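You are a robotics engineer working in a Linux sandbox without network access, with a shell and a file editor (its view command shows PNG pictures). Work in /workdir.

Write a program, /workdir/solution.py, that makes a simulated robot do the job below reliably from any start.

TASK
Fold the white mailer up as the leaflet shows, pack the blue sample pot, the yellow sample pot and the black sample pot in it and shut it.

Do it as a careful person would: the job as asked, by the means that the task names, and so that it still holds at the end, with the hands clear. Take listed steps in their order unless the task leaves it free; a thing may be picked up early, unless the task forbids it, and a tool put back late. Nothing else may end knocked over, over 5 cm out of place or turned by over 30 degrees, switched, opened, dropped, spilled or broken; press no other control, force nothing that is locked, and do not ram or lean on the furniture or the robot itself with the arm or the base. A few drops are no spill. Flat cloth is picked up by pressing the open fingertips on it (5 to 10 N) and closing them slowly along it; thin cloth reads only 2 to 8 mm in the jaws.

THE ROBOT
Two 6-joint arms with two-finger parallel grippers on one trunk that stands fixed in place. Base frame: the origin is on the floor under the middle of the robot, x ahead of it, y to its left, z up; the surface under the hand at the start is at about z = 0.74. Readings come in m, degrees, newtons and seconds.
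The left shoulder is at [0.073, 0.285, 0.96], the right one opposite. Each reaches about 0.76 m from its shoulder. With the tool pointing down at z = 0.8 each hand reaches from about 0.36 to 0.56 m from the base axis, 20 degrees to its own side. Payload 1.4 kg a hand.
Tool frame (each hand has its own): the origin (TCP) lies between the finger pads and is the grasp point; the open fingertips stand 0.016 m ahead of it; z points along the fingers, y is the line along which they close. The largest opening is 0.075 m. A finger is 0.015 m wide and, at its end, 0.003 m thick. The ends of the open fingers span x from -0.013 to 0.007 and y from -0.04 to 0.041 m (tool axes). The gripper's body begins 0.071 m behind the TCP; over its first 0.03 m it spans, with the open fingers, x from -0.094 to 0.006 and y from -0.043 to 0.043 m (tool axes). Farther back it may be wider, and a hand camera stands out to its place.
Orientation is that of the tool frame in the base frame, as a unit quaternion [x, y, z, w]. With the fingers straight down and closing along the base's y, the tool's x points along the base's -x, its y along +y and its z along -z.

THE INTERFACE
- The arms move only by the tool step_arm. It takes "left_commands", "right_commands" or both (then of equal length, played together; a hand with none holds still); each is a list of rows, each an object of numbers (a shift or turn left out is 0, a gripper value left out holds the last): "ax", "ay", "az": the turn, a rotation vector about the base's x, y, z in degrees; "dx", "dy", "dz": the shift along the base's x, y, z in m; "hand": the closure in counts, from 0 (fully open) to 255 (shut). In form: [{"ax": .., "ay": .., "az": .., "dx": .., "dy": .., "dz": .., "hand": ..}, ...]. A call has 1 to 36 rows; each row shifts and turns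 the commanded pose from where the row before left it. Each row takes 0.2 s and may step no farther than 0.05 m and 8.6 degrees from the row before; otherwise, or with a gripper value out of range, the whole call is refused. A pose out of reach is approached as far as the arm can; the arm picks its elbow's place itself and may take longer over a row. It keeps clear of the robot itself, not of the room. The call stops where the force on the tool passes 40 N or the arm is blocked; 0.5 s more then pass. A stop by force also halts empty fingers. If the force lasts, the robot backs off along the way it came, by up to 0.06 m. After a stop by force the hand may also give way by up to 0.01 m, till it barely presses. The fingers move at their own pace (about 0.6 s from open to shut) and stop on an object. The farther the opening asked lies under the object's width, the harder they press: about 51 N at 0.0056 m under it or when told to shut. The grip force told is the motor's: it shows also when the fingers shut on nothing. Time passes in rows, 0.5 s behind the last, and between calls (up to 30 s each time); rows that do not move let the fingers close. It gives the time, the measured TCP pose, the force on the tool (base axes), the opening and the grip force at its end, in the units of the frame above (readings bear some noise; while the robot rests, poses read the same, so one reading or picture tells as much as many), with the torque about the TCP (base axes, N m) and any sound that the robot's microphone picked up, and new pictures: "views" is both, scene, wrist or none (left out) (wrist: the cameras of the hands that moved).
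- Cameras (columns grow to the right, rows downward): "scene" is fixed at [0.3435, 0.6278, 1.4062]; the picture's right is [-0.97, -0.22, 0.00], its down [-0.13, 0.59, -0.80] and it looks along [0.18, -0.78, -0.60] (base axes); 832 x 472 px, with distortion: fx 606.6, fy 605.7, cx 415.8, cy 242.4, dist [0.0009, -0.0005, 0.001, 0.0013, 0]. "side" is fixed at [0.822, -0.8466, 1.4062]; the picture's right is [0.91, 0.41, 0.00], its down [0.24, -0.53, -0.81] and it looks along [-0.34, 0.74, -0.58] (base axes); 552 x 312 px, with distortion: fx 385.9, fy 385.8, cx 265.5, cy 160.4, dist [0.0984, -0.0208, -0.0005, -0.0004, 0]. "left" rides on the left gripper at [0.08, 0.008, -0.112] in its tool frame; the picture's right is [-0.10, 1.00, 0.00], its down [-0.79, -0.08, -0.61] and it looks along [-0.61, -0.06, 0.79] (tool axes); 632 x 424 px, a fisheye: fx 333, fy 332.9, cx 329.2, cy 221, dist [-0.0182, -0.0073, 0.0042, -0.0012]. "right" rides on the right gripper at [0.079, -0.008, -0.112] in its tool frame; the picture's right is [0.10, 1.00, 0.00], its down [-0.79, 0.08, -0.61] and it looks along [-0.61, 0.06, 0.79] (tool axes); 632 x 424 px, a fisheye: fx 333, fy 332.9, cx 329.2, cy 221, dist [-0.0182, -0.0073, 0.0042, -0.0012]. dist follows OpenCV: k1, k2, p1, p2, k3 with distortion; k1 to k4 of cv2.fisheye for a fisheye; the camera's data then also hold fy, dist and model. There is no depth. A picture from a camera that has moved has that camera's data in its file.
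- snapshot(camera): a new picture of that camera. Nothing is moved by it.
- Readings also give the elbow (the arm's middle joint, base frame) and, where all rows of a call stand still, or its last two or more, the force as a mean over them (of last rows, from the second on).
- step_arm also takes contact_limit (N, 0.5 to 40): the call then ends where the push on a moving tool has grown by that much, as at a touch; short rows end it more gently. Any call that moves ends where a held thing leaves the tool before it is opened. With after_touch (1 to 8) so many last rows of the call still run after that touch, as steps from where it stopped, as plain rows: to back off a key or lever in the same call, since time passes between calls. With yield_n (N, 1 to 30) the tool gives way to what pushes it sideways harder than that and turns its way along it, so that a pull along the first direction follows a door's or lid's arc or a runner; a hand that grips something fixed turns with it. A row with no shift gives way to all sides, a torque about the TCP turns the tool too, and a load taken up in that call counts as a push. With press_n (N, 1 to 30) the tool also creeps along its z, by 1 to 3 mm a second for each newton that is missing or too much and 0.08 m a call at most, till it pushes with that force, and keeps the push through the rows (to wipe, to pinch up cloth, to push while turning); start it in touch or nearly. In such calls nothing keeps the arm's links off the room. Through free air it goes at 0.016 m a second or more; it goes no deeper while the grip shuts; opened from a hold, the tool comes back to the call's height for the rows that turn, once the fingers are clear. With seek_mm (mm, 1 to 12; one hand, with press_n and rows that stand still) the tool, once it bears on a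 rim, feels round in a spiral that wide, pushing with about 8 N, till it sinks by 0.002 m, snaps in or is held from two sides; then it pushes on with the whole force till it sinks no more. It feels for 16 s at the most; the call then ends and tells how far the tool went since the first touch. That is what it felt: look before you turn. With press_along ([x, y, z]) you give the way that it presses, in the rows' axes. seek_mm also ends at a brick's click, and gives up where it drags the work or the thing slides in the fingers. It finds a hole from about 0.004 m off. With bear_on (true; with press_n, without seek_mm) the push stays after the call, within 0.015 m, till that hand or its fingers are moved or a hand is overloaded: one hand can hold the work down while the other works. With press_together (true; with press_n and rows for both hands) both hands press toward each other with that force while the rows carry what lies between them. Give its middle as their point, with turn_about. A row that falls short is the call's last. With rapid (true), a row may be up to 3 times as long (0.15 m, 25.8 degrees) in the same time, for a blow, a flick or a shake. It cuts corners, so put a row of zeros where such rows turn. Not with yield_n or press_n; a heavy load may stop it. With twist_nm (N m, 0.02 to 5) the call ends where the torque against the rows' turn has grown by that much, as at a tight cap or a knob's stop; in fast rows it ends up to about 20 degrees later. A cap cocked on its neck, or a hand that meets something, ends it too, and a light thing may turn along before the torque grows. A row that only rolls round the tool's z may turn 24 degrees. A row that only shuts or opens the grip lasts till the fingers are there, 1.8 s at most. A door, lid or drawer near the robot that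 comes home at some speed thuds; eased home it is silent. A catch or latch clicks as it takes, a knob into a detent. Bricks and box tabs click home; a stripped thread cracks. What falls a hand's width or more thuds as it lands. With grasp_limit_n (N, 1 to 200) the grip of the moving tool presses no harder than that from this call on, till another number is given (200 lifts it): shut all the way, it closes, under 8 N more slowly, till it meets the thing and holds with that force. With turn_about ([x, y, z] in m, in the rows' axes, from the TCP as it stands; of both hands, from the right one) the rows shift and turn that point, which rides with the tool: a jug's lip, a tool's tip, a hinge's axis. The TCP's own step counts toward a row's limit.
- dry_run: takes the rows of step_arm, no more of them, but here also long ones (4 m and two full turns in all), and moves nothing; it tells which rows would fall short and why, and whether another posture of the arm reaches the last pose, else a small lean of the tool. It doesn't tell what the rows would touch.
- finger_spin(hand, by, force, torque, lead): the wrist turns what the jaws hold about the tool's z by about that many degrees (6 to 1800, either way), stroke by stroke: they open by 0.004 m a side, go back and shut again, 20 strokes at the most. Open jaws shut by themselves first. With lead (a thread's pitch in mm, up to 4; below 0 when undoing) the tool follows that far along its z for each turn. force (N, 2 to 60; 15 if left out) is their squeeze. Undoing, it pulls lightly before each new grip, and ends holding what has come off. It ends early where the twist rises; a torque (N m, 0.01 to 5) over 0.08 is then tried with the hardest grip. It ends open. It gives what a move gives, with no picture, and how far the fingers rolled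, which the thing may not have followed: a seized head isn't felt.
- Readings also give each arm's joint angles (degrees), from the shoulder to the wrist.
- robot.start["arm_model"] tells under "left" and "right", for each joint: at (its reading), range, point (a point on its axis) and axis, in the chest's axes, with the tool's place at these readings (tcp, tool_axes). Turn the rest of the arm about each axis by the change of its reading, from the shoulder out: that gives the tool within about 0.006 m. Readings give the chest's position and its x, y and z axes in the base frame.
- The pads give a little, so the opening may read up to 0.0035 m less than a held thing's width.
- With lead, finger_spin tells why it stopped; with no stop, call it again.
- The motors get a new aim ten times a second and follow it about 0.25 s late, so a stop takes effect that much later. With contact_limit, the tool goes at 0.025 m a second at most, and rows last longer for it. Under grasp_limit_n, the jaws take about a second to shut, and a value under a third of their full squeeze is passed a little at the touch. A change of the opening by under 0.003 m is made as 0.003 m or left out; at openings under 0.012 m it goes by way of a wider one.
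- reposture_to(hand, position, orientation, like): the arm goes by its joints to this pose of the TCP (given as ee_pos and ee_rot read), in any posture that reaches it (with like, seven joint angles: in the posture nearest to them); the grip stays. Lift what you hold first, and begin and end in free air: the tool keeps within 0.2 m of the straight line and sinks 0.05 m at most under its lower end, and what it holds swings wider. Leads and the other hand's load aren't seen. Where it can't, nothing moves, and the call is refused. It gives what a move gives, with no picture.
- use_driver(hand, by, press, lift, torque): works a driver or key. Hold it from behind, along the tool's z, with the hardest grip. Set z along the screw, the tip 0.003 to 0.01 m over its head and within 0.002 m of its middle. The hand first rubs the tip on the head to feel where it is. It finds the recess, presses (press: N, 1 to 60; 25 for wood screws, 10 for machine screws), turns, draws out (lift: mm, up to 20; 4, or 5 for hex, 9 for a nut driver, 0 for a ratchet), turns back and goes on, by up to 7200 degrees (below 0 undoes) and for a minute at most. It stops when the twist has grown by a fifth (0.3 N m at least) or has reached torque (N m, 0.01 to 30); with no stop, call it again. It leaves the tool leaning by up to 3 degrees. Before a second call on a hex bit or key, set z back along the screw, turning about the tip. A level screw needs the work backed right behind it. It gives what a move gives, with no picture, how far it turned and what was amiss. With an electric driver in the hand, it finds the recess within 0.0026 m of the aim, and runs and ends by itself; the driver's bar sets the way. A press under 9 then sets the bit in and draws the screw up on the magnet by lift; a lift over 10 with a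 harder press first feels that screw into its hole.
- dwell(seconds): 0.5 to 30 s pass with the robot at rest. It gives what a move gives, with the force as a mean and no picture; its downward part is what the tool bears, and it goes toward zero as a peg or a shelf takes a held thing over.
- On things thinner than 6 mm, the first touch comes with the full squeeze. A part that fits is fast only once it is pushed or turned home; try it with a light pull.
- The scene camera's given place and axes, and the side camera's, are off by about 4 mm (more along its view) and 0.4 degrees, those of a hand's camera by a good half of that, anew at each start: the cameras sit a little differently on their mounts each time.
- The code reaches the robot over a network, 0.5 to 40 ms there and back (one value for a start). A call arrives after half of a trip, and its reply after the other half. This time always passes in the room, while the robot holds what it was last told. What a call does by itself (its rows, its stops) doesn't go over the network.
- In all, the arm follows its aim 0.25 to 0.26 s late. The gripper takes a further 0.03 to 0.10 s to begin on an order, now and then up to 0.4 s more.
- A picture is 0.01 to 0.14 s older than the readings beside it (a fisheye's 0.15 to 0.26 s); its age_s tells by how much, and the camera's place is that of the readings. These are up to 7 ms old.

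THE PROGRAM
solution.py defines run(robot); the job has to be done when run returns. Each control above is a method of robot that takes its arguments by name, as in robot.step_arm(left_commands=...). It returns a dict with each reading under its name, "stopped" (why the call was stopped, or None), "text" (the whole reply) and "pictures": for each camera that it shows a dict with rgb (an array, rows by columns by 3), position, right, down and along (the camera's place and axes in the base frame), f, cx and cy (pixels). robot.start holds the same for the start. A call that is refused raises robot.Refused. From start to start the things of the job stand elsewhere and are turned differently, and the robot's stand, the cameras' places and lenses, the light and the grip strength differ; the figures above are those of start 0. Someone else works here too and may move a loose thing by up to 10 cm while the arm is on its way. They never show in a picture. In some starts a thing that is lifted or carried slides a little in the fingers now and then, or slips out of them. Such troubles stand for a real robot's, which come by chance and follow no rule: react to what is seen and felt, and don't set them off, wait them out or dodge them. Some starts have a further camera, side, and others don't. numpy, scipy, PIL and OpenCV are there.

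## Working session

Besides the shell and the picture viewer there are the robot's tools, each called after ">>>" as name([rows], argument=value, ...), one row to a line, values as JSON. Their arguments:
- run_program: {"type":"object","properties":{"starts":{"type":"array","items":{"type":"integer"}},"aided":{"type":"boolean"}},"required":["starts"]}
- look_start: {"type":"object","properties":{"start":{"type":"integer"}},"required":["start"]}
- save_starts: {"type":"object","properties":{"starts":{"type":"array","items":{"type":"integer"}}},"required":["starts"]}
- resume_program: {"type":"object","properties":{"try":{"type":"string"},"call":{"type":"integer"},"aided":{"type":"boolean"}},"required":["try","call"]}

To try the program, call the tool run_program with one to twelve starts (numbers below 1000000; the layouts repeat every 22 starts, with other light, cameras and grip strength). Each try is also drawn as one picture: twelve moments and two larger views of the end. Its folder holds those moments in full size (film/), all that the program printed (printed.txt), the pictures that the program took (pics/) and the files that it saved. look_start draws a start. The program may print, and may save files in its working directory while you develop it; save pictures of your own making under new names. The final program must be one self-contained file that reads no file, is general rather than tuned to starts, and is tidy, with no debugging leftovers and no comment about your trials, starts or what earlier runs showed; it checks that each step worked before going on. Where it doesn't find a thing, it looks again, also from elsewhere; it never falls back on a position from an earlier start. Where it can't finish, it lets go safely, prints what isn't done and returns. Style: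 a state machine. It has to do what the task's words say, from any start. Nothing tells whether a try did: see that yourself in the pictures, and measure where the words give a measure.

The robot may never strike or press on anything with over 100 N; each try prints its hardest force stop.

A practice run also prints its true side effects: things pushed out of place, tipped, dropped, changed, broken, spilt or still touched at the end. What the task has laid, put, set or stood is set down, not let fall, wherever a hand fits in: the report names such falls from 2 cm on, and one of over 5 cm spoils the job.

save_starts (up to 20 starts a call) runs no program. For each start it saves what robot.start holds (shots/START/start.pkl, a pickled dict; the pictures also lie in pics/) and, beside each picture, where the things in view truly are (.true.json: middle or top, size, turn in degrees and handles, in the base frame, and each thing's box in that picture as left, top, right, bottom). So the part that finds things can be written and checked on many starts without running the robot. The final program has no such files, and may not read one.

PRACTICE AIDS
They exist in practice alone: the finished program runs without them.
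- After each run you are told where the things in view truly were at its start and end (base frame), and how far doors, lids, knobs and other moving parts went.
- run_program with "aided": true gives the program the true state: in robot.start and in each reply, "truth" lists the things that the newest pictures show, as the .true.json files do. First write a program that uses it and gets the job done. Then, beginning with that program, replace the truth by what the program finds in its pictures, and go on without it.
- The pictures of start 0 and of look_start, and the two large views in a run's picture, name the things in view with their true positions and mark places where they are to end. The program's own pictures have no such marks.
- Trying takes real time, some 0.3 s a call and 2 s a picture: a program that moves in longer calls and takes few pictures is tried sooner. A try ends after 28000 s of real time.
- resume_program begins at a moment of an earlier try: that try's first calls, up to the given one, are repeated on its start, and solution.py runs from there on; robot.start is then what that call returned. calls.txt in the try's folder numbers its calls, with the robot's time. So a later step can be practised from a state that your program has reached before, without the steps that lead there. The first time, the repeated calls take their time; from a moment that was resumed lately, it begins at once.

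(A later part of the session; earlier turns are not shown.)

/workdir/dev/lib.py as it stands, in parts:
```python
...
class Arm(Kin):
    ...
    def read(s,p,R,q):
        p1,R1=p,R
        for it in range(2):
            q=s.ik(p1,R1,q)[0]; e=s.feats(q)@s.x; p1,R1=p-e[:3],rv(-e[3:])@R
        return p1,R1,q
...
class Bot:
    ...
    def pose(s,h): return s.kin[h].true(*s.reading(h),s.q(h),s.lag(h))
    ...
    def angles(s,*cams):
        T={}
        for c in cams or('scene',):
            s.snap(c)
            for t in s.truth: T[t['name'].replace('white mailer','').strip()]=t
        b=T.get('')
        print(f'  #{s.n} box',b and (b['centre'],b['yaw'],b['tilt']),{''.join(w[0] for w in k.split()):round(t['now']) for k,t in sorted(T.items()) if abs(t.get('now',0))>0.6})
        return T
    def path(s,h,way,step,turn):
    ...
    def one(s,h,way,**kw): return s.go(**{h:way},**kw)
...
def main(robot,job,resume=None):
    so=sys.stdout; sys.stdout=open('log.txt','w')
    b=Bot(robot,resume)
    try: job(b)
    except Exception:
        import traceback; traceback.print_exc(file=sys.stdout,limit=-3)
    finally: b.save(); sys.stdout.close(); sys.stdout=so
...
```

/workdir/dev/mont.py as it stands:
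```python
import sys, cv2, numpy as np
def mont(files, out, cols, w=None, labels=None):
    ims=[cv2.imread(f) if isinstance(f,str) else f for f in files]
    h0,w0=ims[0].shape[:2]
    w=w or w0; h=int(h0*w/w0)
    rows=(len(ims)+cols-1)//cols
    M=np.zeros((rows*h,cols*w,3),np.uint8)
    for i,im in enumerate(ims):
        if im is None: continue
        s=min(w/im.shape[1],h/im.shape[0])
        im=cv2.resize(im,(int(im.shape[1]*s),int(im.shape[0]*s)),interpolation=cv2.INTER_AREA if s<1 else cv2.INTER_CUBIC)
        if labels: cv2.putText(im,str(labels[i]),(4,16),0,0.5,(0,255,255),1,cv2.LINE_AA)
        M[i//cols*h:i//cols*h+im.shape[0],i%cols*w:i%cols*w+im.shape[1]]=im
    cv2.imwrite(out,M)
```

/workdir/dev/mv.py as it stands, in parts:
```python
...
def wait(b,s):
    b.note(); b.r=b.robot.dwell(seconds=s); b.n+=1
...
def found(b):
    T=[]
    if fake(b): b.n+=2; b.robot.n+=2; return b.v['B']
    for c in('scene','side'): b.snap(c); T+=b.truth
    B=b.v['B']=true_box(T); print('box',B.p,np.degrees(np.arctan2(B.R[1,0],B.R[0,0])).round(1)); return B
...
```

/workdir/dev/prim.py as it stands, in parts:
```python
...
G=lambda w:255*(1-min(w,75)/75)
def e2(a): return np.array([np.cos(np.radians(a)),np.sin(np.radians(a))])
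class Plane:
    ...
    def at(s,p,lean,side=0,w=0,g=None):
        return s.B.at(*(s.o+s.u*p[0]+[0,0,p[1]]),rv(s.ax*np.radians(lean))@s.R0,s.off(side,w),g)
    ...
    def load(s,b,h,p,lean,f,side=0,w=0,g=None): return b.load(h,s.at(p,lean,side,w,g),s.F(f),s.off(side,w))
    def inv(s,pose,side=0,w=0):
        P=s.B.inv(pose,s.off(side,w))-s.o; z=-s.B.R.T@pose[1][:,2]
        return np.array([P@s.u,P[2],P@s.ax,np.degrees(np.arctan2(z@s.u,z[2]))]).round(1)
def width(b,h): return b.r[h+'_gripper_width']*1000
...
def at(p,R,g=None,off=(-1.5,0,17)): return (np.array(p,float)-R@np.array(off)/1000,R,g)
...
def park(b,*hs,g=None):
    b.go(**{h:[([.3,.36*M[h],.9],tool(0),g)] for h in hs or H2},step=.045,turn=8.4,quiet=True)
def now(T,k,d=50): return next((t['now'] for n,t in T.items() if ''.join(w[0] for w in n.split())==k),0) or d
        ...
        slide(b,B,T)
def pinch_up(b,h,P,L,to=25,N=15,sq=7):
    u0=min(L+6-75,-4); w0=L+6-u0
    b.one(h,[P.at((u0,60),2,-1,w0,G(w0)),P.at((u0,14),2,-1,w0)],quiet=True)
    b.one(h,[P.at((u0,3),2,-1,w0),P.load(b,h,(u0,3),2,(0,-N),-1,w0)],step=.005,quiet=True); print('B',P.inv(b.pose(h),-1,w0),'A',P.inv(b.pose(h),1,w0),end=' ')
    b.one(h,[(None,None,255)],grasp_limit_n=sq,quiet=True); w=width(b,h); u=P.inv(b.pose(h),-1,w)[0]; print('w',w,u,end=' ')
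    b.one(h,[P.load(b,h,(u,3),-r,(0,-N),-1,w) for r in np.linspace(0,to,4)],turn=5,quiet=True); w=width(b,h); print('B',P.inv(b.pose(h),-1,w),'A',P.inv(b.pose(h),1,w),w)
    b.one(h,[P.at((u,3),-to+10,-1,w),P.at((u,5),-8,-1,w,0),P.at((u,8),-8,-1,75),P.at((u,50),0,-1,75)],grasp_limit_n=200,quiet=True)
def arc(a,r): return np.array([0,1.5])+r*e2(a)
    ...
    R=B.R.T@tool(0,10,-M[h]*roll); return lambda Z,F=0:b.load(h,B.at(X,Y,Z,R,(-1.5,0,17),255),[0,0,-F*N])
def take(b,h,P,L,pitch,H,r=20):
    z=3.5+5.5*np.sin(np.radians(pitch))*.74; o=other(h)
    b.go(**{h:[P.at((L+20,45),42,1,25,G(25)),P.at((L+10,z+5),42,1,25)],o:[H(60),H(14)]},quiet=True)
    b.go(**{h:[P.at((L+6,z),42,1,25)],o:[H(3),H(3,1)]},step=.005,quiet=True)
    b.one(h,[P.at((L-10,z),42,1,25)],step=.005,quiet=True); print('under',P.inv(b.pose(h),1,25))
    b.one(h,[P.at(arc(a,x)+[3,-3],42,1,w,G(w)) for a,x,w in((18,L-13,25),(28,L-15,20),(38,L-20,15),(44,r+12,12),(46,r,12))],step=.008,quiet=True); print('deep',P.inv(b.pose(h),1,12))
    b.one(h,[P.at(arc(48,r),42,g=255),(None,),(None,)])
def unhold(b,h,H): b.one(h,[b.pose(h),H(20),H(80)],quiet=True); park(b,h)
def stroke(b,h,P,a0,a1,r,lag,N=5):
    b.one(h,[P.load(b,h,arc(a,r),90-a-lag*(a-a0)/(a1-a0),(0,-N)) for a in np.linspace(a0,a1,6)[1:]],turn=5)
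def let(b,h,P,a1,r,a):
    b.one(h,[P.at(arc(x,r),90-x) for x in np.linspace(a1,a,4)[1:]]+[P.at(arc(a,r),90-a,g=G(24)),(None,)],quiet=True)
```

>>> resume_program(try="046_start4", call=116, aided=true)

```text
start 4: the program ran to its end; ended at 268 s after 51 calls; force stops 1, the hardest at 40 N; side effects: none; picture: runs/047_start4/film.png
truly, at the start (base frame, m): white mailer middle [0.427, -0.021, 0.741], turned -105.0 degrees; blue sample pot middle [0.575, 0.373, 0.752], turned 164.0 degrees; white mailer inside top [0.431, -0.022, 0.743], turned -105.0 degrees; yellow sample pot middle [0.455, -0.353, 0.752], turned 140.0 degrees; black sample pot middle [0.515, -0.263, 0.752], turned 137.0 degrees; white mailer right inner wall middle [0.377, -0.209, 0.741], turned to 0.0 degrees (shut 90.0, open 0.0); white mailer right wall top middle [0.386, -0.176, 0.741], turned to 0.0 degrees (shut 90.0, open 0.0); white mailer left front ear middle [0.369, 0.116, 0.741], turned to -0.0 degrees (shut 90.0, open 0.0); white mailer right outer wall middle [0.395, -0.142, 0.741], turned to 0.0 degrees (shut 90.0, open 0.0); white mailer right front ear middle [0.308, -0.111, 0.741], turned to -0.0 degrees (shut 90.0, open 0.0); white mailer front wall middle [0.338, 0.003, 0.741], turned to 0.0 degrees (shut 90.0, open 0.0); white mailer right back ear middle [0.486, -0.158, 0.741], turned to 0.0 degrees (shut 90.0, open 0.0); white mailer left outer wall middle [0.459, 0.1, 0.741], turned to 0.0 degrees (shut 90.0, open 0.0); white mailer left wall top middle [0.468, 0.133, 0.741], turned to 0.0 degrees (shut 90.0, open 0.0); white mailer left inner wall middle [0.477, 0.166, 0.741], turned to 0.0 degrees (shut 90.0, open 0.0); white mailer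 back wall middle [0.517, -0.045, 0.741], turned to -0.0 degrees (shut 90.0, open 0.0)
truly, at the end (base frame, m): white mailer middle [0.377, -0.188, 0.742], turned -9.0 degrees; blue sample pot middle [0.575, 0.373, 0.752], turned 164.0 degrees; white mailer inside top [0.377, -0.184, 0.743], turned -9.0 degrees; yellow sample pot middle [0.455, -0.353, 0.752], turned 140.0 degrees; black sample pot middle [0.363, -0.425, 0.752], turned 110.0 degrees; white mailer tuck flap middle [0.421, 0.08, 0.747], turned to 11.5 degrees (shut 90.0, open 0.0); white mailer front wall middle [0.366, -0.251, 0.773], turned to 85.7 degrees (shut 90.0, open 0.0); white mailer left front ear middle [0.25, -0.236, 0.771], turned to -8.1 degrees (shut 90.0, open 0.0); white mailer lid middle [0.407, -0.006, 0.742], turned to -0.2 degrees (shut 90.0, open 0.0); white mailer left lid wing middle [0.303, 0.012, 0.742], turned to 0.4 degrees (shut 90.0, open 0.0); white mailer right front ear middle [0.481, -0.274, 0.771], turned to -8.1 degrees (shut 90.0, open 0.0); white mailer left outer wall middle [0.253, -0.168, 0.741], turned to -0.3 degrees (shut 90.0, open 0.0); white mailer right lid wing middle [0.511, -0.022, 0.742], turned to 0.3 degrees (shut 90.0, open 0.0); white mailer left wall top middle [0.219, -0.162, 0.741], turned to -0.1 degrees (shut 90.0, open 0.0); white mailer left inner wall middle [0.185, -0.157, 0.741], turned to -0.1 degrees (shut 90.0, open 0.0); white mailer right outer wall middle [0.5, -0.208, 0.742], turned to -0.0 degrees (shut 90.0, open 0.0)
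truly, parts that move: white mailer right inner wall turns from 90 (shut) to 0 (open) degrees: 0 at the start, 0 to 0 on the way, -0 at the end; white mailer right wall top turns from 90 (shut) to 0 (open) degrees: 0 at the start, -0.1 to 0.2 on the way, 0 at the end; white mailer left front ear turns from 90 (shut) to 0 (open) degrees: -0 at the start, -19.4 to 0.1 on the way, -8.1 at the end; white mailer right outer wall turns from 90 (shut) to 0 (open) degrees: 0 at the start, 0 to 0.4 on the way, -0 at the end; white mailer right front ear turns from 90 (shut) to 0 (open) degrees: -0 at the start, -19.4 to 0.2 on the way, -8.1 at the end; white mailer front wall turns from 90 (shut) to 0 (open) degrees: 0 at the start, 0 to 144.9 on the way, 85.7 at the end; white mailer right back ear turns from 90 (shut) to 0 (open) degrees: 0 at the start, 0 to 0.4 on the way, 0.4 at the end; white mailer left outer wall turns from 90 (shut) to 0 (open) degrees: 0 at the start, -0.3 to 0.6 on the way, -0.3 at the end
```

```bash
cd /workdir; python3 dev/v.py -k right,left,side -c 5 -w 320
```

```text
/workdir/runs/047_start4
B [-4.   0.3 -0.2  1.3] A [70.9 -1.4  0.1  1.3] w 65.9 -1.8 B [  2.5   1.4   1.7 -23.8] A [ 35.9  16.2   1.4 -23.8] 36.6
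  #122 box ([0.4, -0.098, 0.742], -4.0, 0) {'fw': 7}
box [ 0.4   -0.098  0.74 ] 86.0
under [57.   6.   1.2 41.9]
#128 r (-100 25 22) e=(0 0 0) F=(1 2 1) w=11.1 stopped in row 8 (left hand): the force on the tool passed its limit at 40 N (the readings are from after the stop); the commanded pose is now the measured one
deep [42.3 17.3  9.2 38.4]
#129 r (-70 25 27) e=(5 -8 9) F=(-1 1 5) w=5.6
  #130 box ([0.404, -0.06, 0.741], -1.0, 0) {'fw': 28, 'lbe': 1}
#133 r (-35 21 43) e=(29 -23 31) F=(-4 4 23) w=8.1
  #134 box ([0.411, -0.039, 0.741], -1.0, 0) {'fw': 54, 'lbe': 1}
#135 r (-38 24 35) e=(-4 -13 47) F=(5 -4 12) w=3.3
  #136 box ([0.406, -0.121, 0.741], -6.0, 0) {'fw': 140, 'lbe': 1, 'lfe': -6, 'rfe': -6}
  #138 box ([0.406, -0.122, 0.741], -6.0, 0) {'fw': 145, 'lbe': 1, 'lfe': -19, 'rfe': -19}
#140 r (-83 40 104) e=(-1 5 -7) F=(-1 1 -2) w=24.1
  #142 box ([0.395, -0.13, 0.742], -8.0, 0) {'fw': 86, 'lbe': 1, 'lfe': -8, 'rfe': -8}
box [ 0.395 -0.13   0.74 ] 81.8
B [-8.7 -0.4  3.2 -0. ] A [66.3 -0.3  2.6 -0. ] w 56.599999999999994 -0.8 B [  1.6   1.3   1.3 -25.2] A [ 34.7  16.9   1.1 -25.2] 36.6
  #151 box ([0.395, -0.124, 0.742], -8.0, 0) {'fw': 86, 'lbe': 1, 'lfe': -8, 'rfe': -8, 'tf': 6}
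box [ 0.395 -0.124  0.74 ] 82.0
under [57.   3.4 -2.4 39.6]
deep [49.2  3.1  0.4 35.6]
#158 l (289 19 15) e=(27 0 -2) F=(13 4 9) w=7.8
  #159 box ([0.395, -0.124, 0.742], -8.0, 0) {'fw': 86, 'lbe': 1, 'tf': 17}
#162 l (244 36 3) e=(0 0 0) F=(1 1 1) w=0.0 stopped in row 15 (left hand): the held thing left the tool; the commanded pose is now the measured one
  #163 box ([0.377, -0.188, 0.742], -9.0, 0) {'fw': 86, 'lbe': 1, 'lfe': -8, 'rfe': -8, 'tf': 12}
#165 l (310 21 87) e=(-2 2 -2) F=(-1 0 -2) w=24.1
  #167 box ([0.377, -0.188, 0.742], -9.0, 0) {'fw': 86, 'lfe': -8, 'rfe': -8, 'tf': 12}
```

View /workdir/dev/m1.png

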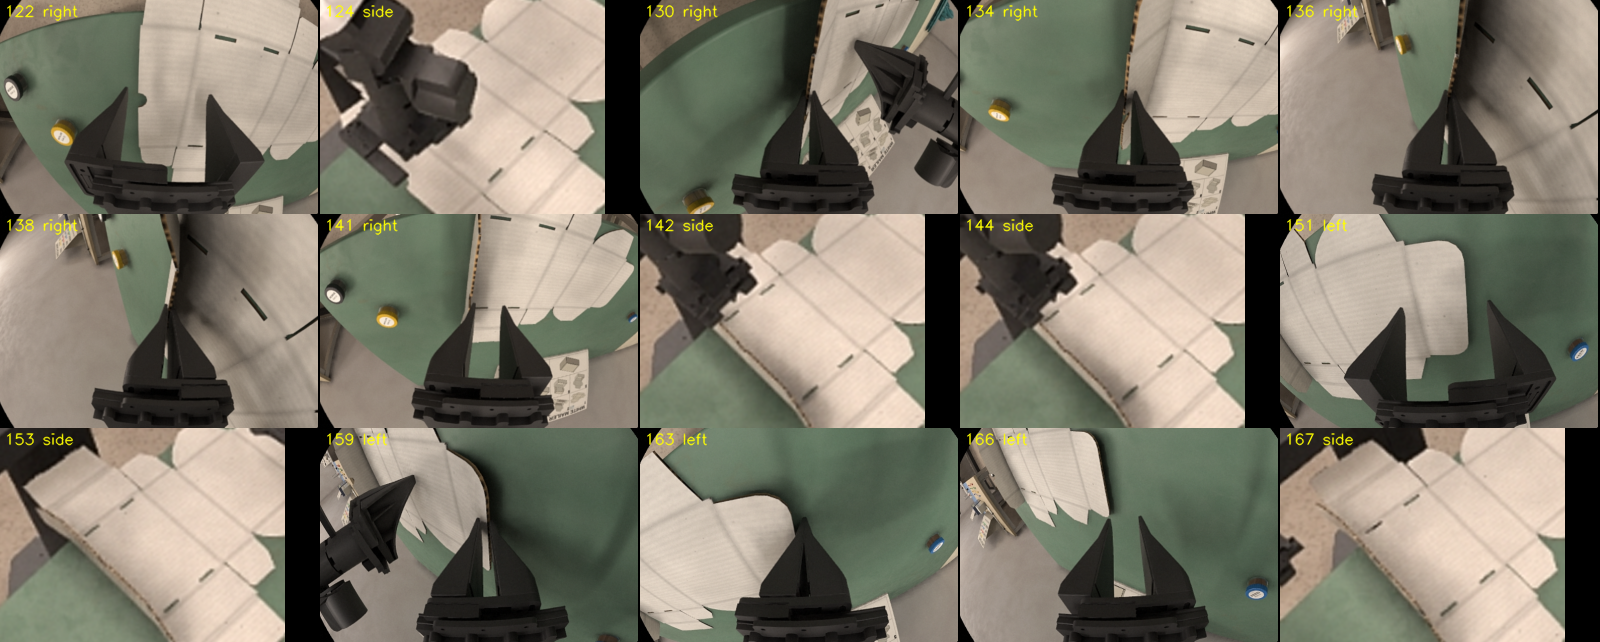

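```bash
cd /workdir; python3 - <<'E'
s=open('dev/prim.py').read()
a=s.index('def pinch_up'); z=s.index('def arc')
s=s[:a]+'''def pinch_up(b,h,pl,L,tos=((18,0),(35,8),(38,12)),N=14,sq=6):
    "pl(pitch) gives the plane"
    P=pl(0); u=max(L+5-75,-8); w=L+5-u
    b.one(h,[P.at((u,60),2,-1,w,G(w)),P.at((u,14),2,-1,w)],quiet=True)
    b.one(h,[P.at((u,3),3,-1,w),P.load(b,h,(u,3),3,(0,-N),-1,w)],step=.005,quiet=True); print('B',P.inv(b.pose(h),-1,w),'A',P.inv(b.pose(h),1,w))
    for k,(to,pitch) in enumerate(tos):
        b.one(h,[(None,None,255)],grasp_limit_n=sq,quiet=True); w=width(b,h); print('w',w,end=' ')
        b.one(h,[pl(pitch*t).load(b,h,(u,3),-to*t,(0,-N),-1,w) for t in(.33,.67,1)],turn=6,quiet=True); w1=width(b,h); print('B',P.inv(b.pose(h),-1,w1),'A',P.inv(b.pose(h),1,w1),w1,end=''); b.angles(h)
        w=min(75,L+6-u)
        if k<len(tos)-1: b.one(h,[pl(pitch).load(b,h,(u,3),-to+5,(0,-N),-1,w,G(w)),pl(pitch/2).load(b,h,(u,3),-to/2,(0,-N),-1,w),P.load(b,h,(u,3),0,(0,-N),-1,w)],quiet=True); b.angles(h)
    b.one(h,[pl(pitch).load(b,h,(u,3),-to+5,(0,-N),-1,75,0),pl(pitch).load(b,h,(u,3),-to+15,(0,-N/2),-1,75),pl(pitch).at((u,8),-to+20,-1,75),pl(pitch).at((u,55),0,-1,75)],grasp_limit_n=200,quiet=True)
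'''+s[z:]
a=s.index('def take'); z=s.index('def unhold')
s=s[:a]+'''def take(b,h,P,L,a,pitch,lean=50,w=28):
    "jaws round a flap that stands at a; returns the tips' distance from the hinge"
    d=e2(90-lean); n=e2(180-lean); E=arc(a,L)+1.5*e2(a-90)-2*n; z=4.5+5.5*np.sin(np.radians(pitch))*d[1]; s=min((E[1]-z)/d[1],L-20)
    b.one(h,[P.at(E+22*d+[0,15],lean,1,w,G(w)),P.at(E+12*d,lean,1,w)],quiet=True); b.one(h,[P.at(E-s*d,lean,1,w)],step=.008,quiet=True); print('under',P.inv(b.pose(h),1,w),s)
    r=L-s; b.one(h,[P.at(arc(a+(90-lean-a)*t,L)-s*d+(1-t)*n*x/2,lean,g=G(x)) for t,x in((0,18),(.15,10),(.4,3),(.7,0),(1,0),(1,0))]); return r
'''+s[z:]
open('dev/prim.py','w').write(s)
E
cat > solution.py <<'E'
import sys; sys.path.insert(0,'/workdir/dev')
from prim import *
def run(robot): main(robot,job,resume=('046_start4',116))
def job(b):
    B=b.v['B']
    h='right'; pl=lambda p:Plane(B,(-61.5,35),(-1,0),-90,p)
    pinch_up(b,h,pl,62.8); a=now(b.angles(h),'fw',20); B=found(b); P=pl(20)
    r=take(b,h,P,62.8,a,20); b.angles(h); stroke(b,h,P,40,90,r,6); b.angles(h)
    stroke(b,h,pl(25),90,138,r,10,7); b.angles(h); wait(b,5); b.angles(h); let(b,h,P,138,r,80); b.one(h,[P.at(arc(80,110),10)]); b.angles(h,'side')
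    B=found(b); park(b,'right')
    h='left'; pl=lambda p:Plane(B,(244,20),(1,0),-90,p)
    pinch_up(b,h,pl,56.7,((18,0),(35,8))); a=now(b.angles(h),'tf',15); B=found(b); P=pl(15)
    r=take(b,h,P,56.7,a,15); b.angles(h); stroke(b,h,P,40,100,r,8); b.angles(h);let(b,h,P,100,r,52); b.one(h,[P.at(arc(52,110),30)]); b.angles(h,'side')
E
python3 dev/fake.py 4
```

```text
calls 176 ok
```

>>> resume_program(try="046_start4", call=116, aided=true)

```text
start 4: the program ran to its end; ended at 254 s after 60 calls; force stops 0; side effects: none; picture: runs/048_start4/film.png
truly, at the start (base frame, m): white mailer middle [0.427, -0.021, 0.741], turned -105.0 degrees; blue sample pot middle [0.575, 0.373, 0.752], turned 164.0 degrees; white mailer inside top [0.431, -0.022, 0.743], turned -105.0 degrees; yellow sample pot middle [0.455, -0.353, 0.752], turned 140.0 degrees; black sample pot middle [0.515, -0.263, 0.752], turned 137.0 degrees; white mailer right inner wall middle [0.377, -0.209, 0.741], turned to 0.0 degrees (shut 90.0, open 0.0); white mailer right wall top middle [0.386, -0.176, 0.741], turned to 0.0 degrees (shut 90.0, open 0.0); white mailer left front ear middle [0.369, 0.116, 0.741], turned to -0.0 degrees (shut 90.0, open 0.0); white mailer right outer wall middle [0.395, -0.142, 0.741], turned to 0.0 degrees (shut 90.0, open 0.0); white mailer right front ear middle [0.308, -0.111, 0.741], turned to -0.0 degrees (shut 90.0, open 0.0); white mailer front wall middle [0.338, 0.003, 0.741], turned to 0.0 degrees (shut 90.0, open 0.0); white mailer right back ear middle [0.486, -0.158, 0.741], turned to 0.0 degrees (shut 90.0, open 0.0); white mailer left outer wall middle [0.459, 0.1, 0.741], turned to 0.0 degrees (shut 90.0, open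 0.0); white mailer left wall top middle [0.468, 0.133, 0.741], turned to 0.0 degrees (shut 90.0, open 0.0); white mailer left inner wall middle [0.477, 0.166, 0.741], turned to 0.0 degrees (shut 90.0, open 0.0); white mailer back wall middle [0.517, -0.045, 0.741], turned to -0.0 degrees (shut 90.0, open 0.0)
truly, at the end (base frame, m): white mailer middle [0.397, -0.094, 0.742], turned -5.0 degrees; blue sample pot middle [0.575, 0.373, 0.752], turned 164.0 degrees; white mailer inside top [0.397, -0.09, 0.743], turned -5.0 degrees; yellow sample pot middle [0.455, -0.353, 0.752], turned 140.0 degrees; black sample pot middle [0.363, -0.425, 0.752], turned 110.0 degrees; white mailer tuck flap middle [0.418, 0.168, 0.764], turned to 48.8 degrees (shut 90.0, open 0.0); white mailer lid middle [0.412, 0.09, 0.742], turned to 0.4 degrees (shut 90.0, open 0.0); white mailer left lid wing middle [0.307, 0.1, 0.742], turned to 0.2 degrees (shut 90.0, open 0.0); white mailer right lid wing middle [0.517, 0.082, 0.742], turned to 0.3 degrees (shut 90.0, open 0.0); white mailer left front ear middle [0.272, -0.175, 0.744], turned to 0.1 degrees (shut 90.0, open 0.0); white mailer back wall middle [0.405, -0.001, 0.741], turned to -0.0 degrees (shut 90.0, open 0.0); white mailer front wall middle [0.389, -0.186, 0.744], turned to 4.0 degrees (shut 90.0, open 0.0); white mailer left back ear middle [0.287, 0.007, 0.742], turned to 0.2 degrees (shut 90.0, open 0.0); white mailer right back ear middle [0.521, -0.012, 0.742], turned to 0.3 degrees (shut 90.0, open 0.0); white mailer right front ear middle [0.506, -0.195, 0.744], turned to 0.2 degrees (shut 90.0, open 0.0); white mailer left outer wall middle [0.272, -0.083, 0.742], turned to 0.0 degrees (shut 90.0, open 0.0)
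truly, parts that move: white mailer right inner wall turns from 90 (shut) to 0 (open) degrees: 0 at the start, 0 to 0 on the way, 0 at the end; white mailer right wall top turns from 90 (shut) to 0 (open) degrees: 0 at the start, 0 to 0.1 on the way, 0.1 at the end; white mailer left front ear turns from 90 (shut) to 0 (open) degrees: -0 at the start, -0 to 0.1 on the way, 0.1 at the end; white mailer right outer wall turns from 90 (shut) to 0 (open) degrees: 0 at the start, 0 to 0.2 on the way, 0.1 at the end; white mailer right front ear turns from 90 (shut) to 0 (open) degrees: -0 at the start, -0 to 0.2 on the way, 0.2 at the end; white mailer front wall turns from 90 (shut) to 0 (open) degrees: 0 at the start, 0 to 4 on the way, 4 at the end; white mailer right back ear turns from 90 (shut) to 0 (open) degrees: 0 at the start, 0 to 0.3 on the way, 0.3 at the end; white mailer left outer wall turns from 90 (shut) to 0 (open) degrees: 0 at the start, -0.1 to 0.2 on the way, 0 at the end
```

```bash
cd /workdir; python3 dev/v.py -k right,left -c 6 -w 260
```

```text
/workdir/runs/048_start4
B [-6.5  0.5  0.2  1.4] A [68.5 -1.4  0.6  1.4]
w 67.3 B [ -1.5   1.3   1.6 -17.9] A [ 49.2  17.7   1.5 -17.9] 53.3  #121 box ([0.401, -0.094, 0.742], -4.0, 0) {'fw': 2}
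  #123 box ([0.401, -0.095, 0.741], -4.0, 0) {'fw': 2}
w 62.9 B [  2.5   2.9   1.9 -35. ] A [ 34.3  25.3   1.7 -35. ] 38.9  #126 box ([0.401, -0.095, 0.742], -4.0, 0) {'fw': 2}
  #128 box ([0.401, -0.095, 0.742], -4.0, 0) {'fw': 2}
w 61.400000000000006 B [  5.7   2.9   1.4 -38.8] A [ 34.9  26.3   1.2 -38.8] 37.400000000000006  #131 box ([0.401, -0.097, 0.742], -4.0, 0) {'fw': 4}
  #133 box ([0.4, -0.093, 0.742], -4.0, 0) {'fw': 4}
box [ 0.4   -0.093  0.74 ] 86.0
under [67.9  8.4  2.  50.2] -4.4445211366956086
#138 r (-115 33 47) e=(-1 -1 1) F=(0 -0 -0) w=0.0
  #139 box ([0.4, -0.093, 0.742], -4.0, 0) {'fw': 4}
#140 r (-67 46 60) e=(-1 0 0) F=(2 -3 -1) w=0.0
  #141 box ([0.4, -0.093, 0.742], -4.0, 0) {'fw': 4}
#142 r (-3 39 17) e=(-1 -1 1) F=(-1 -0 1) w=0.0
  #143 box ([0.4, -0.093, 0.742], -4.0, 0) {'fw': 4}
  #145 box ([0.4, -0.093, 0.742], -4.0, 0) {'fw': 4}
#147 r (-84 35 109) e=(-2 1 -2) F=(2 -3 -3) w=24.1
  #149 box ([0.4, -0.093, 0.742], -4.0, 0) {'fw': 4}
box [ 0.4   -0.093  0.74 ] 86.0
B [-8.   0.7  0.8  1.7] A [61.7 -1.4  0.5  1.7]
w 60.3 B [ -1.2   1.1  -0.5 -18.4] A [ 55.3  19.8  -0.3 -18.4] 59.6  #157 box ([0.401, -0.091, 0.742], -4.0, 0) {'fw': 4, 'tf': 22}
  #159 box ([0.401, -0.091, 0.742], -4.0, 0) {'fw': 4, 'tf': 4}
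w 59.9 B [ -1.1   2.8  -0.2 -34.9] A [ 34.1  27.3  -0.1 -34.9] 42.9  #162 box ([0.401, -0.089, 0.742], -4.0, 0) {'fw': 4, 'tf': 12}
  #164 box ([0.4, -0.089, 0.742], -4.0, 0) {'fw': 4, 'tf': 12}
box [ 0.4   -0.089  0.74 ] 86.0
under [50.2  8.6 -1.2 50.1] 8.188372726746552
#169 l (280 19 35) e=(-2 0 1) F=(-0 2 1) w=2.2
  #170 box ([0.4, -0.095, 0.742], -4.0, 0) {'fw': 4, 'l': 2, 'tf': 29}
#171 l (225 17 54) e=(-8 -9 15) F=(1 4 7) w=1.9
  #172 box ([0.398, -0.099, 0.742], -5.0, 0) {'fw': 4, 'tf': 99}
#174 l (310 20 88) e=(-2 0 -2) F=(1 -0 -3) w=24.1
  #176 box ([0.397, -0.094, 0.742], -5.0, 0) {'fw': 4, 'tf': 49}
```

```bash
cd /workdir; ls; ls dev; wc -l dev/*.py; cat dev/lib.py
```

```text
dev
pics
runs
shots
solution.py
start0
__pycache__
avg_004_start2.npy
avg_004_start2.png
avg_004_start24.npy
avg_004_start24.png
box.py
cal.py
cal2.py
cal3.py
cal4.py
dry.py
fake.py
fit.py
geo.py
leaf.png
lib.py
lib_old.py
m1.png
m2.png
mont.py
mv.py
plan.py
plot.py
prim.py
reach.py
rect.png
scan.py
shape.py
stiff.py
t.py
top.py
v.py
   24 dev/box.py
   35 dev/cal.py
   41 dev/cal2.py
   47 dev/cal3.py
   25 dev/cal4.py
   17 dev/dry.py
   47 dev/fake.py
   46 dev/fit.py
   44 dev/geo.py
  177 dev/lib.py
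  137 dev/lib_old.py
   14 dev/mont.py
   52 dev/mv.py
   38 dev/plan.py
   19 dev/plot.py
   80 dev/prim.py
   13 dev/reach.py
   31 dev/scan.py
   44 dev/shape.py
   16 dev/stiff.py
   16 dev/t.py
   14 dev/top.py
   23 dev/v.py
 1000 total
import numpy as np, pickle, os, cv2
from scipy.spatial.transform import Rotation as Rot, Slerp
np.set_printoptions(precision=4,suppress=True,linewidth=200)
def rv(v): return Rot.from_rotvec(v).as_matrix()
def rx(d): return rv([np.radians(d),0,0])
def ry(d): return rv([0,np.radians(d),0])
def rz(d): return rv([0,0,np.radians(d)])
def logR(R): return Rot.from_matrix(R).as_rotvec()
DOWN=np.diag([-1.,1,-1])
def tool(head,pitch=0,roll=0):
    "pitch>0: fingers point toward heading (away from camera); roll>0: fingers point to the left of heading"
    return rz(head)@rx(roll)@ry(-pitch)@DOWN
def project(c,P):
    P=np.asarray(P,float)-c['position']
    x,y,z=P@c['right'],P@c['down'],P@c['along']
    d=c['dist']
    if c['model']=='fisheye':
        r=np.hypot(x,y)+1e-12; th=np.arctan2(r,z); t=th*(1+d[0]*th**2+d[1]*th**4+d[2]*th**6+d[3]*th**8)
        a,b=x/r*t,y/r*t
    else:
        x,y=x/z,y/z; r2=x*x+y*y; k=1+d[0]*r2+d[1]*r2**2+d[4]*r2**3
        a=x*k+2*d[2]*x*y+d[3]*(r2+2*x*x); b=y*k+d[2]*(r2+2*y*y)+2*d[3]*x*y
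    return np.stack([c['f']*a+c['cx'],c['fy']*b+c['cy']],-1)
J=[0,1,3,4,5,6]
class Kin:
    def __init__(s,start,side):
        m=start['arm_model'][side]; c=np.array(start['chest position'])
        s.at=np.radians(np.array(m['at'])[J]); s.rng=np.radians(np.array(m['range'])[J])
        s.pt=np.array(m['point'])[J]+c; s.ax=np.array(m['axis'])[J]; s.ax/=np.linalg.norm(s.ax,axis=1)[:,None]
        s.p=np.array(m['tcp'])+c; s.R=Rot.from_matrix(np.array(m['tool_axes']).T).as_matrix()
    def fk(s,q,full=False):
        R=np.eye(3);t=np.zeros(3);P=[];A=[]
        for i in range(6):
            P.append(R@s.pt[i]+t);A.append(R@s.ax[i])
            Q=rv(s.ax[i]*(q[i]-s.at[i])); t=t+R@(s.pt[i]-Q@s.pt[i]); R=R@Q
        if full: return R@s.p+t,R@s.R,np.array(P),np.array(A)
        return R@s.p+t,R@s.R
    def ik(s,p,R,q=None):
        q=s.at.copy() if q is None else q.copy()
        for it in range(60):
            p0,R0,P,A=s.fk(q,True); e=np.r_[p-p0,0.2*logR(R@R0.T)]
            if np.linalg.norm(e)<1e-5: break
            Jm=np.vstack([np.cross(A,p0-P).T,0.2*A.T])
            dq=np.linalg.solve(Jm.T@Jm+1e-4*np.eye(6),Jm.T@e); dq*=min(1,0.4/np.abs(dq).max())
            q=np.clip(q+dq,s.rng[:,0],s.rng[:,1])
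        return q,np.linalg.norm(e),np.degrees(np.minimum(q-s.rng[:,0],s.rng[:,1]-q)).min()
class Arm(Kin):
    "kinematics plus a linear model of true pose minus read pose"
    SIG=np.r_[[.025]*6,[.008]*3,[.015]*3,[.001]*3,[.003]*3,[.003]*3,[.25]*6,[.001]*12,[.0025]*3,[.004]*3]
    def __init__(s,start,side):
        Kin.__init__(s,start,side); s.x=np.zeros(len(s.SIG)); s.C=np.diag(s.SIG**2)
    def feats(s,q,lag=np.zeros(6),cam=False):
        p,R,P,A=s.fk(q,True); Jm=np.vstack([np.cross(A,p-P).T,A.T]); I=np.eye(3)
        com=[(P[1]+P[2])/2,(P[2]+P[3])/2,P[4],p+R@[-.03,0,-.1]]
        tau=np.array([A[j]@sum(np.cross(c-P[j],[0,0,-9.8*m]) for c,m,f in zip(com,(1.4,1,.8,.8),(1,2,3,5)) if j<=f) for j in range(6)])
        sh=lambda Q:np.vstack([Q,0*Q]); tw=lambda c,Q:np.vstack([np.cross(Q.T,p-c).T,Q])
        L=[I]
        for j in range(4): L.append(L[-1]@rv(s.ax[j]*(q[j]-s.at[j])))
        return np.hstack([Jm,sh(I),tw(P[0],I),(Jm*tau)[:,1:4]*[1,1,3],(Jm*tau)[:,3:],(Jm*np.tanh(tau/.05))[:,3:],Jm*lag]+[sh(Q) for Q in L[1:]]+[sh(R)*cam,tw(p+R@[.08,0,-.112],R)*cam])
    def jac(s,q):
        p,R,P,A=s.fk(q,True); return np.vstack([np.cross(A,p-P).T,A.T])
    def true(s,p,R,q,lag=np.zeros(6)):
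        e=s.feats(q,lag)@s.x; return p+e[:3],rv(e[3:])@R
    def read(s,p,R,q):
        p1,R1=p,R
        for it in range(2):
            q=s.ik(p1,R1,q)[0]; e=s.feats(q)@s.x; p1,R1=p-e[:3],rv(-e[3:])@R
        return p1,R1,q
    def learn(s,q,lag,e):
        H=s.feats(q,lag,True); N=np.diag([.0008]*3+[.002]*3)**2; S=H@s.C@H.T+N; y=e-H@s.x
        G=s.C@H.T@np.linalg.inv(S); s.x=s.x+G@y; s.C=s.C-G@H@s.C; return y
STIFF=np.array([75,75,75,11,11,10.])
class Halt(Exception): pass
H2=('left','right')
class Bot:
    "aim: wanted true pose; cmd: commanded pose in the readings' frame"
    def __init__(s,robot,resume=None):
        s.robot=robot; s.r=robot.start; s.n=0; s.hist={}; s.shots=[]; s.rec=[]; s.truth=s.r.get('truth')
        if resume:
            st=pickle.load(open(f'/workdir/runs/{resume[0]}/state.pkl','rb'))
            s.hist={k:v for k,v in st.items() if k<=resume[1]}; s.n=resume[1]
            s.cmd,s.kin,s.v=pickle.loads(s.hist[s.n])
            if 'left_ee_pos' not in s.r: s.r=s.v['r']
        else:
            s.kin={h:Arm(s.r,h) for h in H2}
            s.cmd={h:s.reading(h) for h in H2}; s.v={}
    def reading(s,h): return np.array(s.r[h+'_ee_pos']),Rot.from_quat(s.r[h+'_ee_rot']).as_matrix()
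    def err(s,h):
        p,R=s.reading(h); return np.r_[s.cmd[h][0]-p,logR(s.cmd[h][1]@R.T)]
    def lag(s,h):
        Jm=s.kin[h].jac(s.q(h)); return np.clip(np.linalg.solve(Jm.T@Jm+1e-4*np.eye(6),Jm.T@s.err(h)),-.012,.012)
    def pose(s,h): return s.kin[h].true(*s.reading(h),s.q(h),s.lag(h))
    def aim(s,h): return s.kin[h].true(*s.cmd[h],s.kin[h].ik(*s.cmd[h],s.q(h))[0])
    def q(s,h): return np.radians(np.array(s.r[h+'_joint angles'])[J])
    def force(s,h): return np.array(s.r[h+'_ft_force'])
    def note(s):
        s.v['r']={k:v for k,v in s.r.items() if k not in('pictures','truth')}
        s.hist[s.n]=pickle.dumps((s.cmd,s.kin,s.v))
    def save(s):
        s.note(); pickle.dump(s.hist,open('state.pkl','wb')); pickle.dump(s.shots,open('shots.pkl','wb')); pickle.dump(s.rec,open('rec.pkl','wb'))
    def snap(s,cam):
        s.note(); r=s.robot.snapshot(camera=cam); s.n+=1; s.truth=r.get('truth')
        c=r['pictures'][cam]; s.shots.append(dict(n=s.n,cam=cam,pic=c,truth=s.truth,r={k:v for k,v in s.r.items() if k not in('pictures','truth','text')},cmd=dict(s.cmd),pose={h:s.pose(h) for h in H2},view=s.view(cam,c)))
        return c
    def view(s,cam,c):
        "camera pose after calibration"
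        p=np.array(c['position'],float); R=Rot.from_matrix(np.array([c['right'],c['down'],c['along']]).T).as_matrix()
        if cam not in H2: return p,R
        e=s.kin[cam].feats(s.q(cam),s.lag(cam),True)@s.kin[cam].x; t=s.reading(cam)[0]; Q=rv(e[3:]); return t+e[:3]+Q@(p-t),Q@R
    def angles(s,*cams):
        T={}
        for c in cams or('scene',):
            s.snap(c)
            for t in s.truth: T[t['name'].replace('white mailer','').strip()]=t
        b=T.get('')
        print(f'  #{s.n} box',b and (b['centre'],b['yaw'],b['tilt']),{''.join(w[0] for w in k.split()):round(t['now']) for k,t in sorted(T.items()) if abs(t.get('now',0))>0.6})
        return T
    def path(s,h,way,step,turn):
        p,R=s.aim(h); out=[]; q=s.q(h)
        for w in way:
            p1=p if w[0] is None else np.array(w[0],float); R1=R if len(w)<2 or w[1] is None else w[1]
            d=logR(R1@R.T); n=max(1,int(np.ceil(max(np.linalg.norm(p1-p)/(w[3] if len(w)>3 else step),np.degrees(np.linalg.norm(d))/turn)-1e-3)))
            for i in range(1,n+1):
                a,B,q=s.kin[h].read(p+(p1-p)*i/n,rv(d*i/n)@R,q); out.append((a,B,w[2] if len(w)>2 else None))
            p,R=p1,R1
        return out
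    def go(s,left=None,right=None,step=0.03,turn=7.5,quiet=False,**kw):
        P={h:s.path(h,w,step,turn) for h,w in(('left',left),('right',right)) if w}
        n=max(map(len,P.values()))
        for h in P: P[h]+=[P[h][-1]]*(n-len(P[h]))
        for a in range(0,n,36):
            s.note(); args={}; c0=dict(s.cmd)
            for h in P:
                rows=[];p,R=s.cmd[h]
                for p1,R1,g in P[h][a:a+36]:
                    d=p1-p; w=np.degrees(logR(R1@R.T)); row=dict(zip(('dx','dy','dz','ax','ay','az'),map(float,np.r_[d,w])))
                    if g is not None: row['hand']=int(g)
                    rows.append(row); p,R=p1,R1
                args[h+'_commands']=rows; s.cmd[h]=(p,R)
            s.r=s.robot.step_arm(**args,**kw); s.n+=1
            extra=[l for l in s.r['text'].split('\n') if l and not l.startswith(('stops so far','time_s','left_','right_','chest','left joints','right joints'))]
            if s.r['stopped']: s.cmd={h:s.reading(h) for h in H2}
            s.rec.append(dict(n=s.n,hands=list(P),cmd=dict(s.cmd),r={k:v for k,v in s.r.items() if k not in('pictures','truth','text')}))
            if not quiet or extra:
                B=s.v.get('B'); f=lambda v:'('+' '.join(f'{x:.0f}' for x in v)+')'
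                print(f'#{s.n}',*[f'{h[0]} {f(B.inv(s.pose(h)))} e={f(-B.R.T@s.err(h)[:3]*1000)} F={f(B.R.T@s.force(h))} w={s.r[h+"_gripper_width"]*1000:.1f}' for h in P],*[e[:160] for e in extra])
            if 'out of reach' in s.r['text']: print(extra); raise Halt('reach')
            if s.r['stopped']: break
        return s.r['stopped']
    def rel(s,h,d,g=None,**kw): return s.go(**{h:[(s.aim(h)[0]+d,None,g)]},**kw)
    def one(s,h,way,**kw): return s.go(**{h:way},**kw)
    def load(s,h,way,F,off=(-3,0,16)):
        "the aim that presses with force F at the fingertip"
        p,R=way[:2]; K=s.kin[h]; Jm=K.jac(K.ik(p,R,s.q(h))[0]); F=np.array(F,float)
        d=Jm@(Jm.T@np.r_[F,np.cross(R@np.array(off)/1000,F)]/STIFF); return (p+d[:3],rv(d[3:])@R)+tuple(way[2:])
import sys
def main(robot,job,resume=None):
    so=sys.stdout; sys.stdout=open('log.txt','w')
    b=Bot(robot,resume)
    try: job(b)
    except Exception:
        import traceback; traceback.print_exc(file=sys.stdout,limit=-3)
    finally: b.save(); sys.stdout.close(); sys.stdout=so
class Box:
    "X to the lid, Y left, mm"
    def __init__(s,x,y,yaw): s.p=np.array([x,y,.74]); s.R=rz(yaw+90)
    def at(s,X,Y,Z,R,off=(-3,0,16),g=None):
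        R=s.R@R; return (s.p+s.R@np.array([X,Y,Z])/1000-R@np.array(off)/1000,R,g)
    def inv(s,pose,off=(-3,0,16)): return (s.R.T@(pose[0]+pose[1]@np.array(off)/1000-s.p)*1000).round(1)
def true_box(T):
    T={t['name'].replace('white mailer','').strip():t for t in T}; m=T['']; c=np.array(m['centre'][:2]); num=den=0
    piv={'back wall':(61.5,0),'front wall':(-61.5,0),'left outer wall':(0,93.2),'right outer wall':(0,-93.2)}
    a0=np.radians(m['yaw']+90); z=0
    for k,v in piv.items():
        if k in T: d=np.array(T[k]['pivot'][:2])-c; z+=complex(*d)*np.conj(complex(*v))
    a=a0+0.5*np.angle(z*np.exp(-1j*a0)) if z else a0
    return Box(c[0],c[1],np.degrees(a)-90)
```

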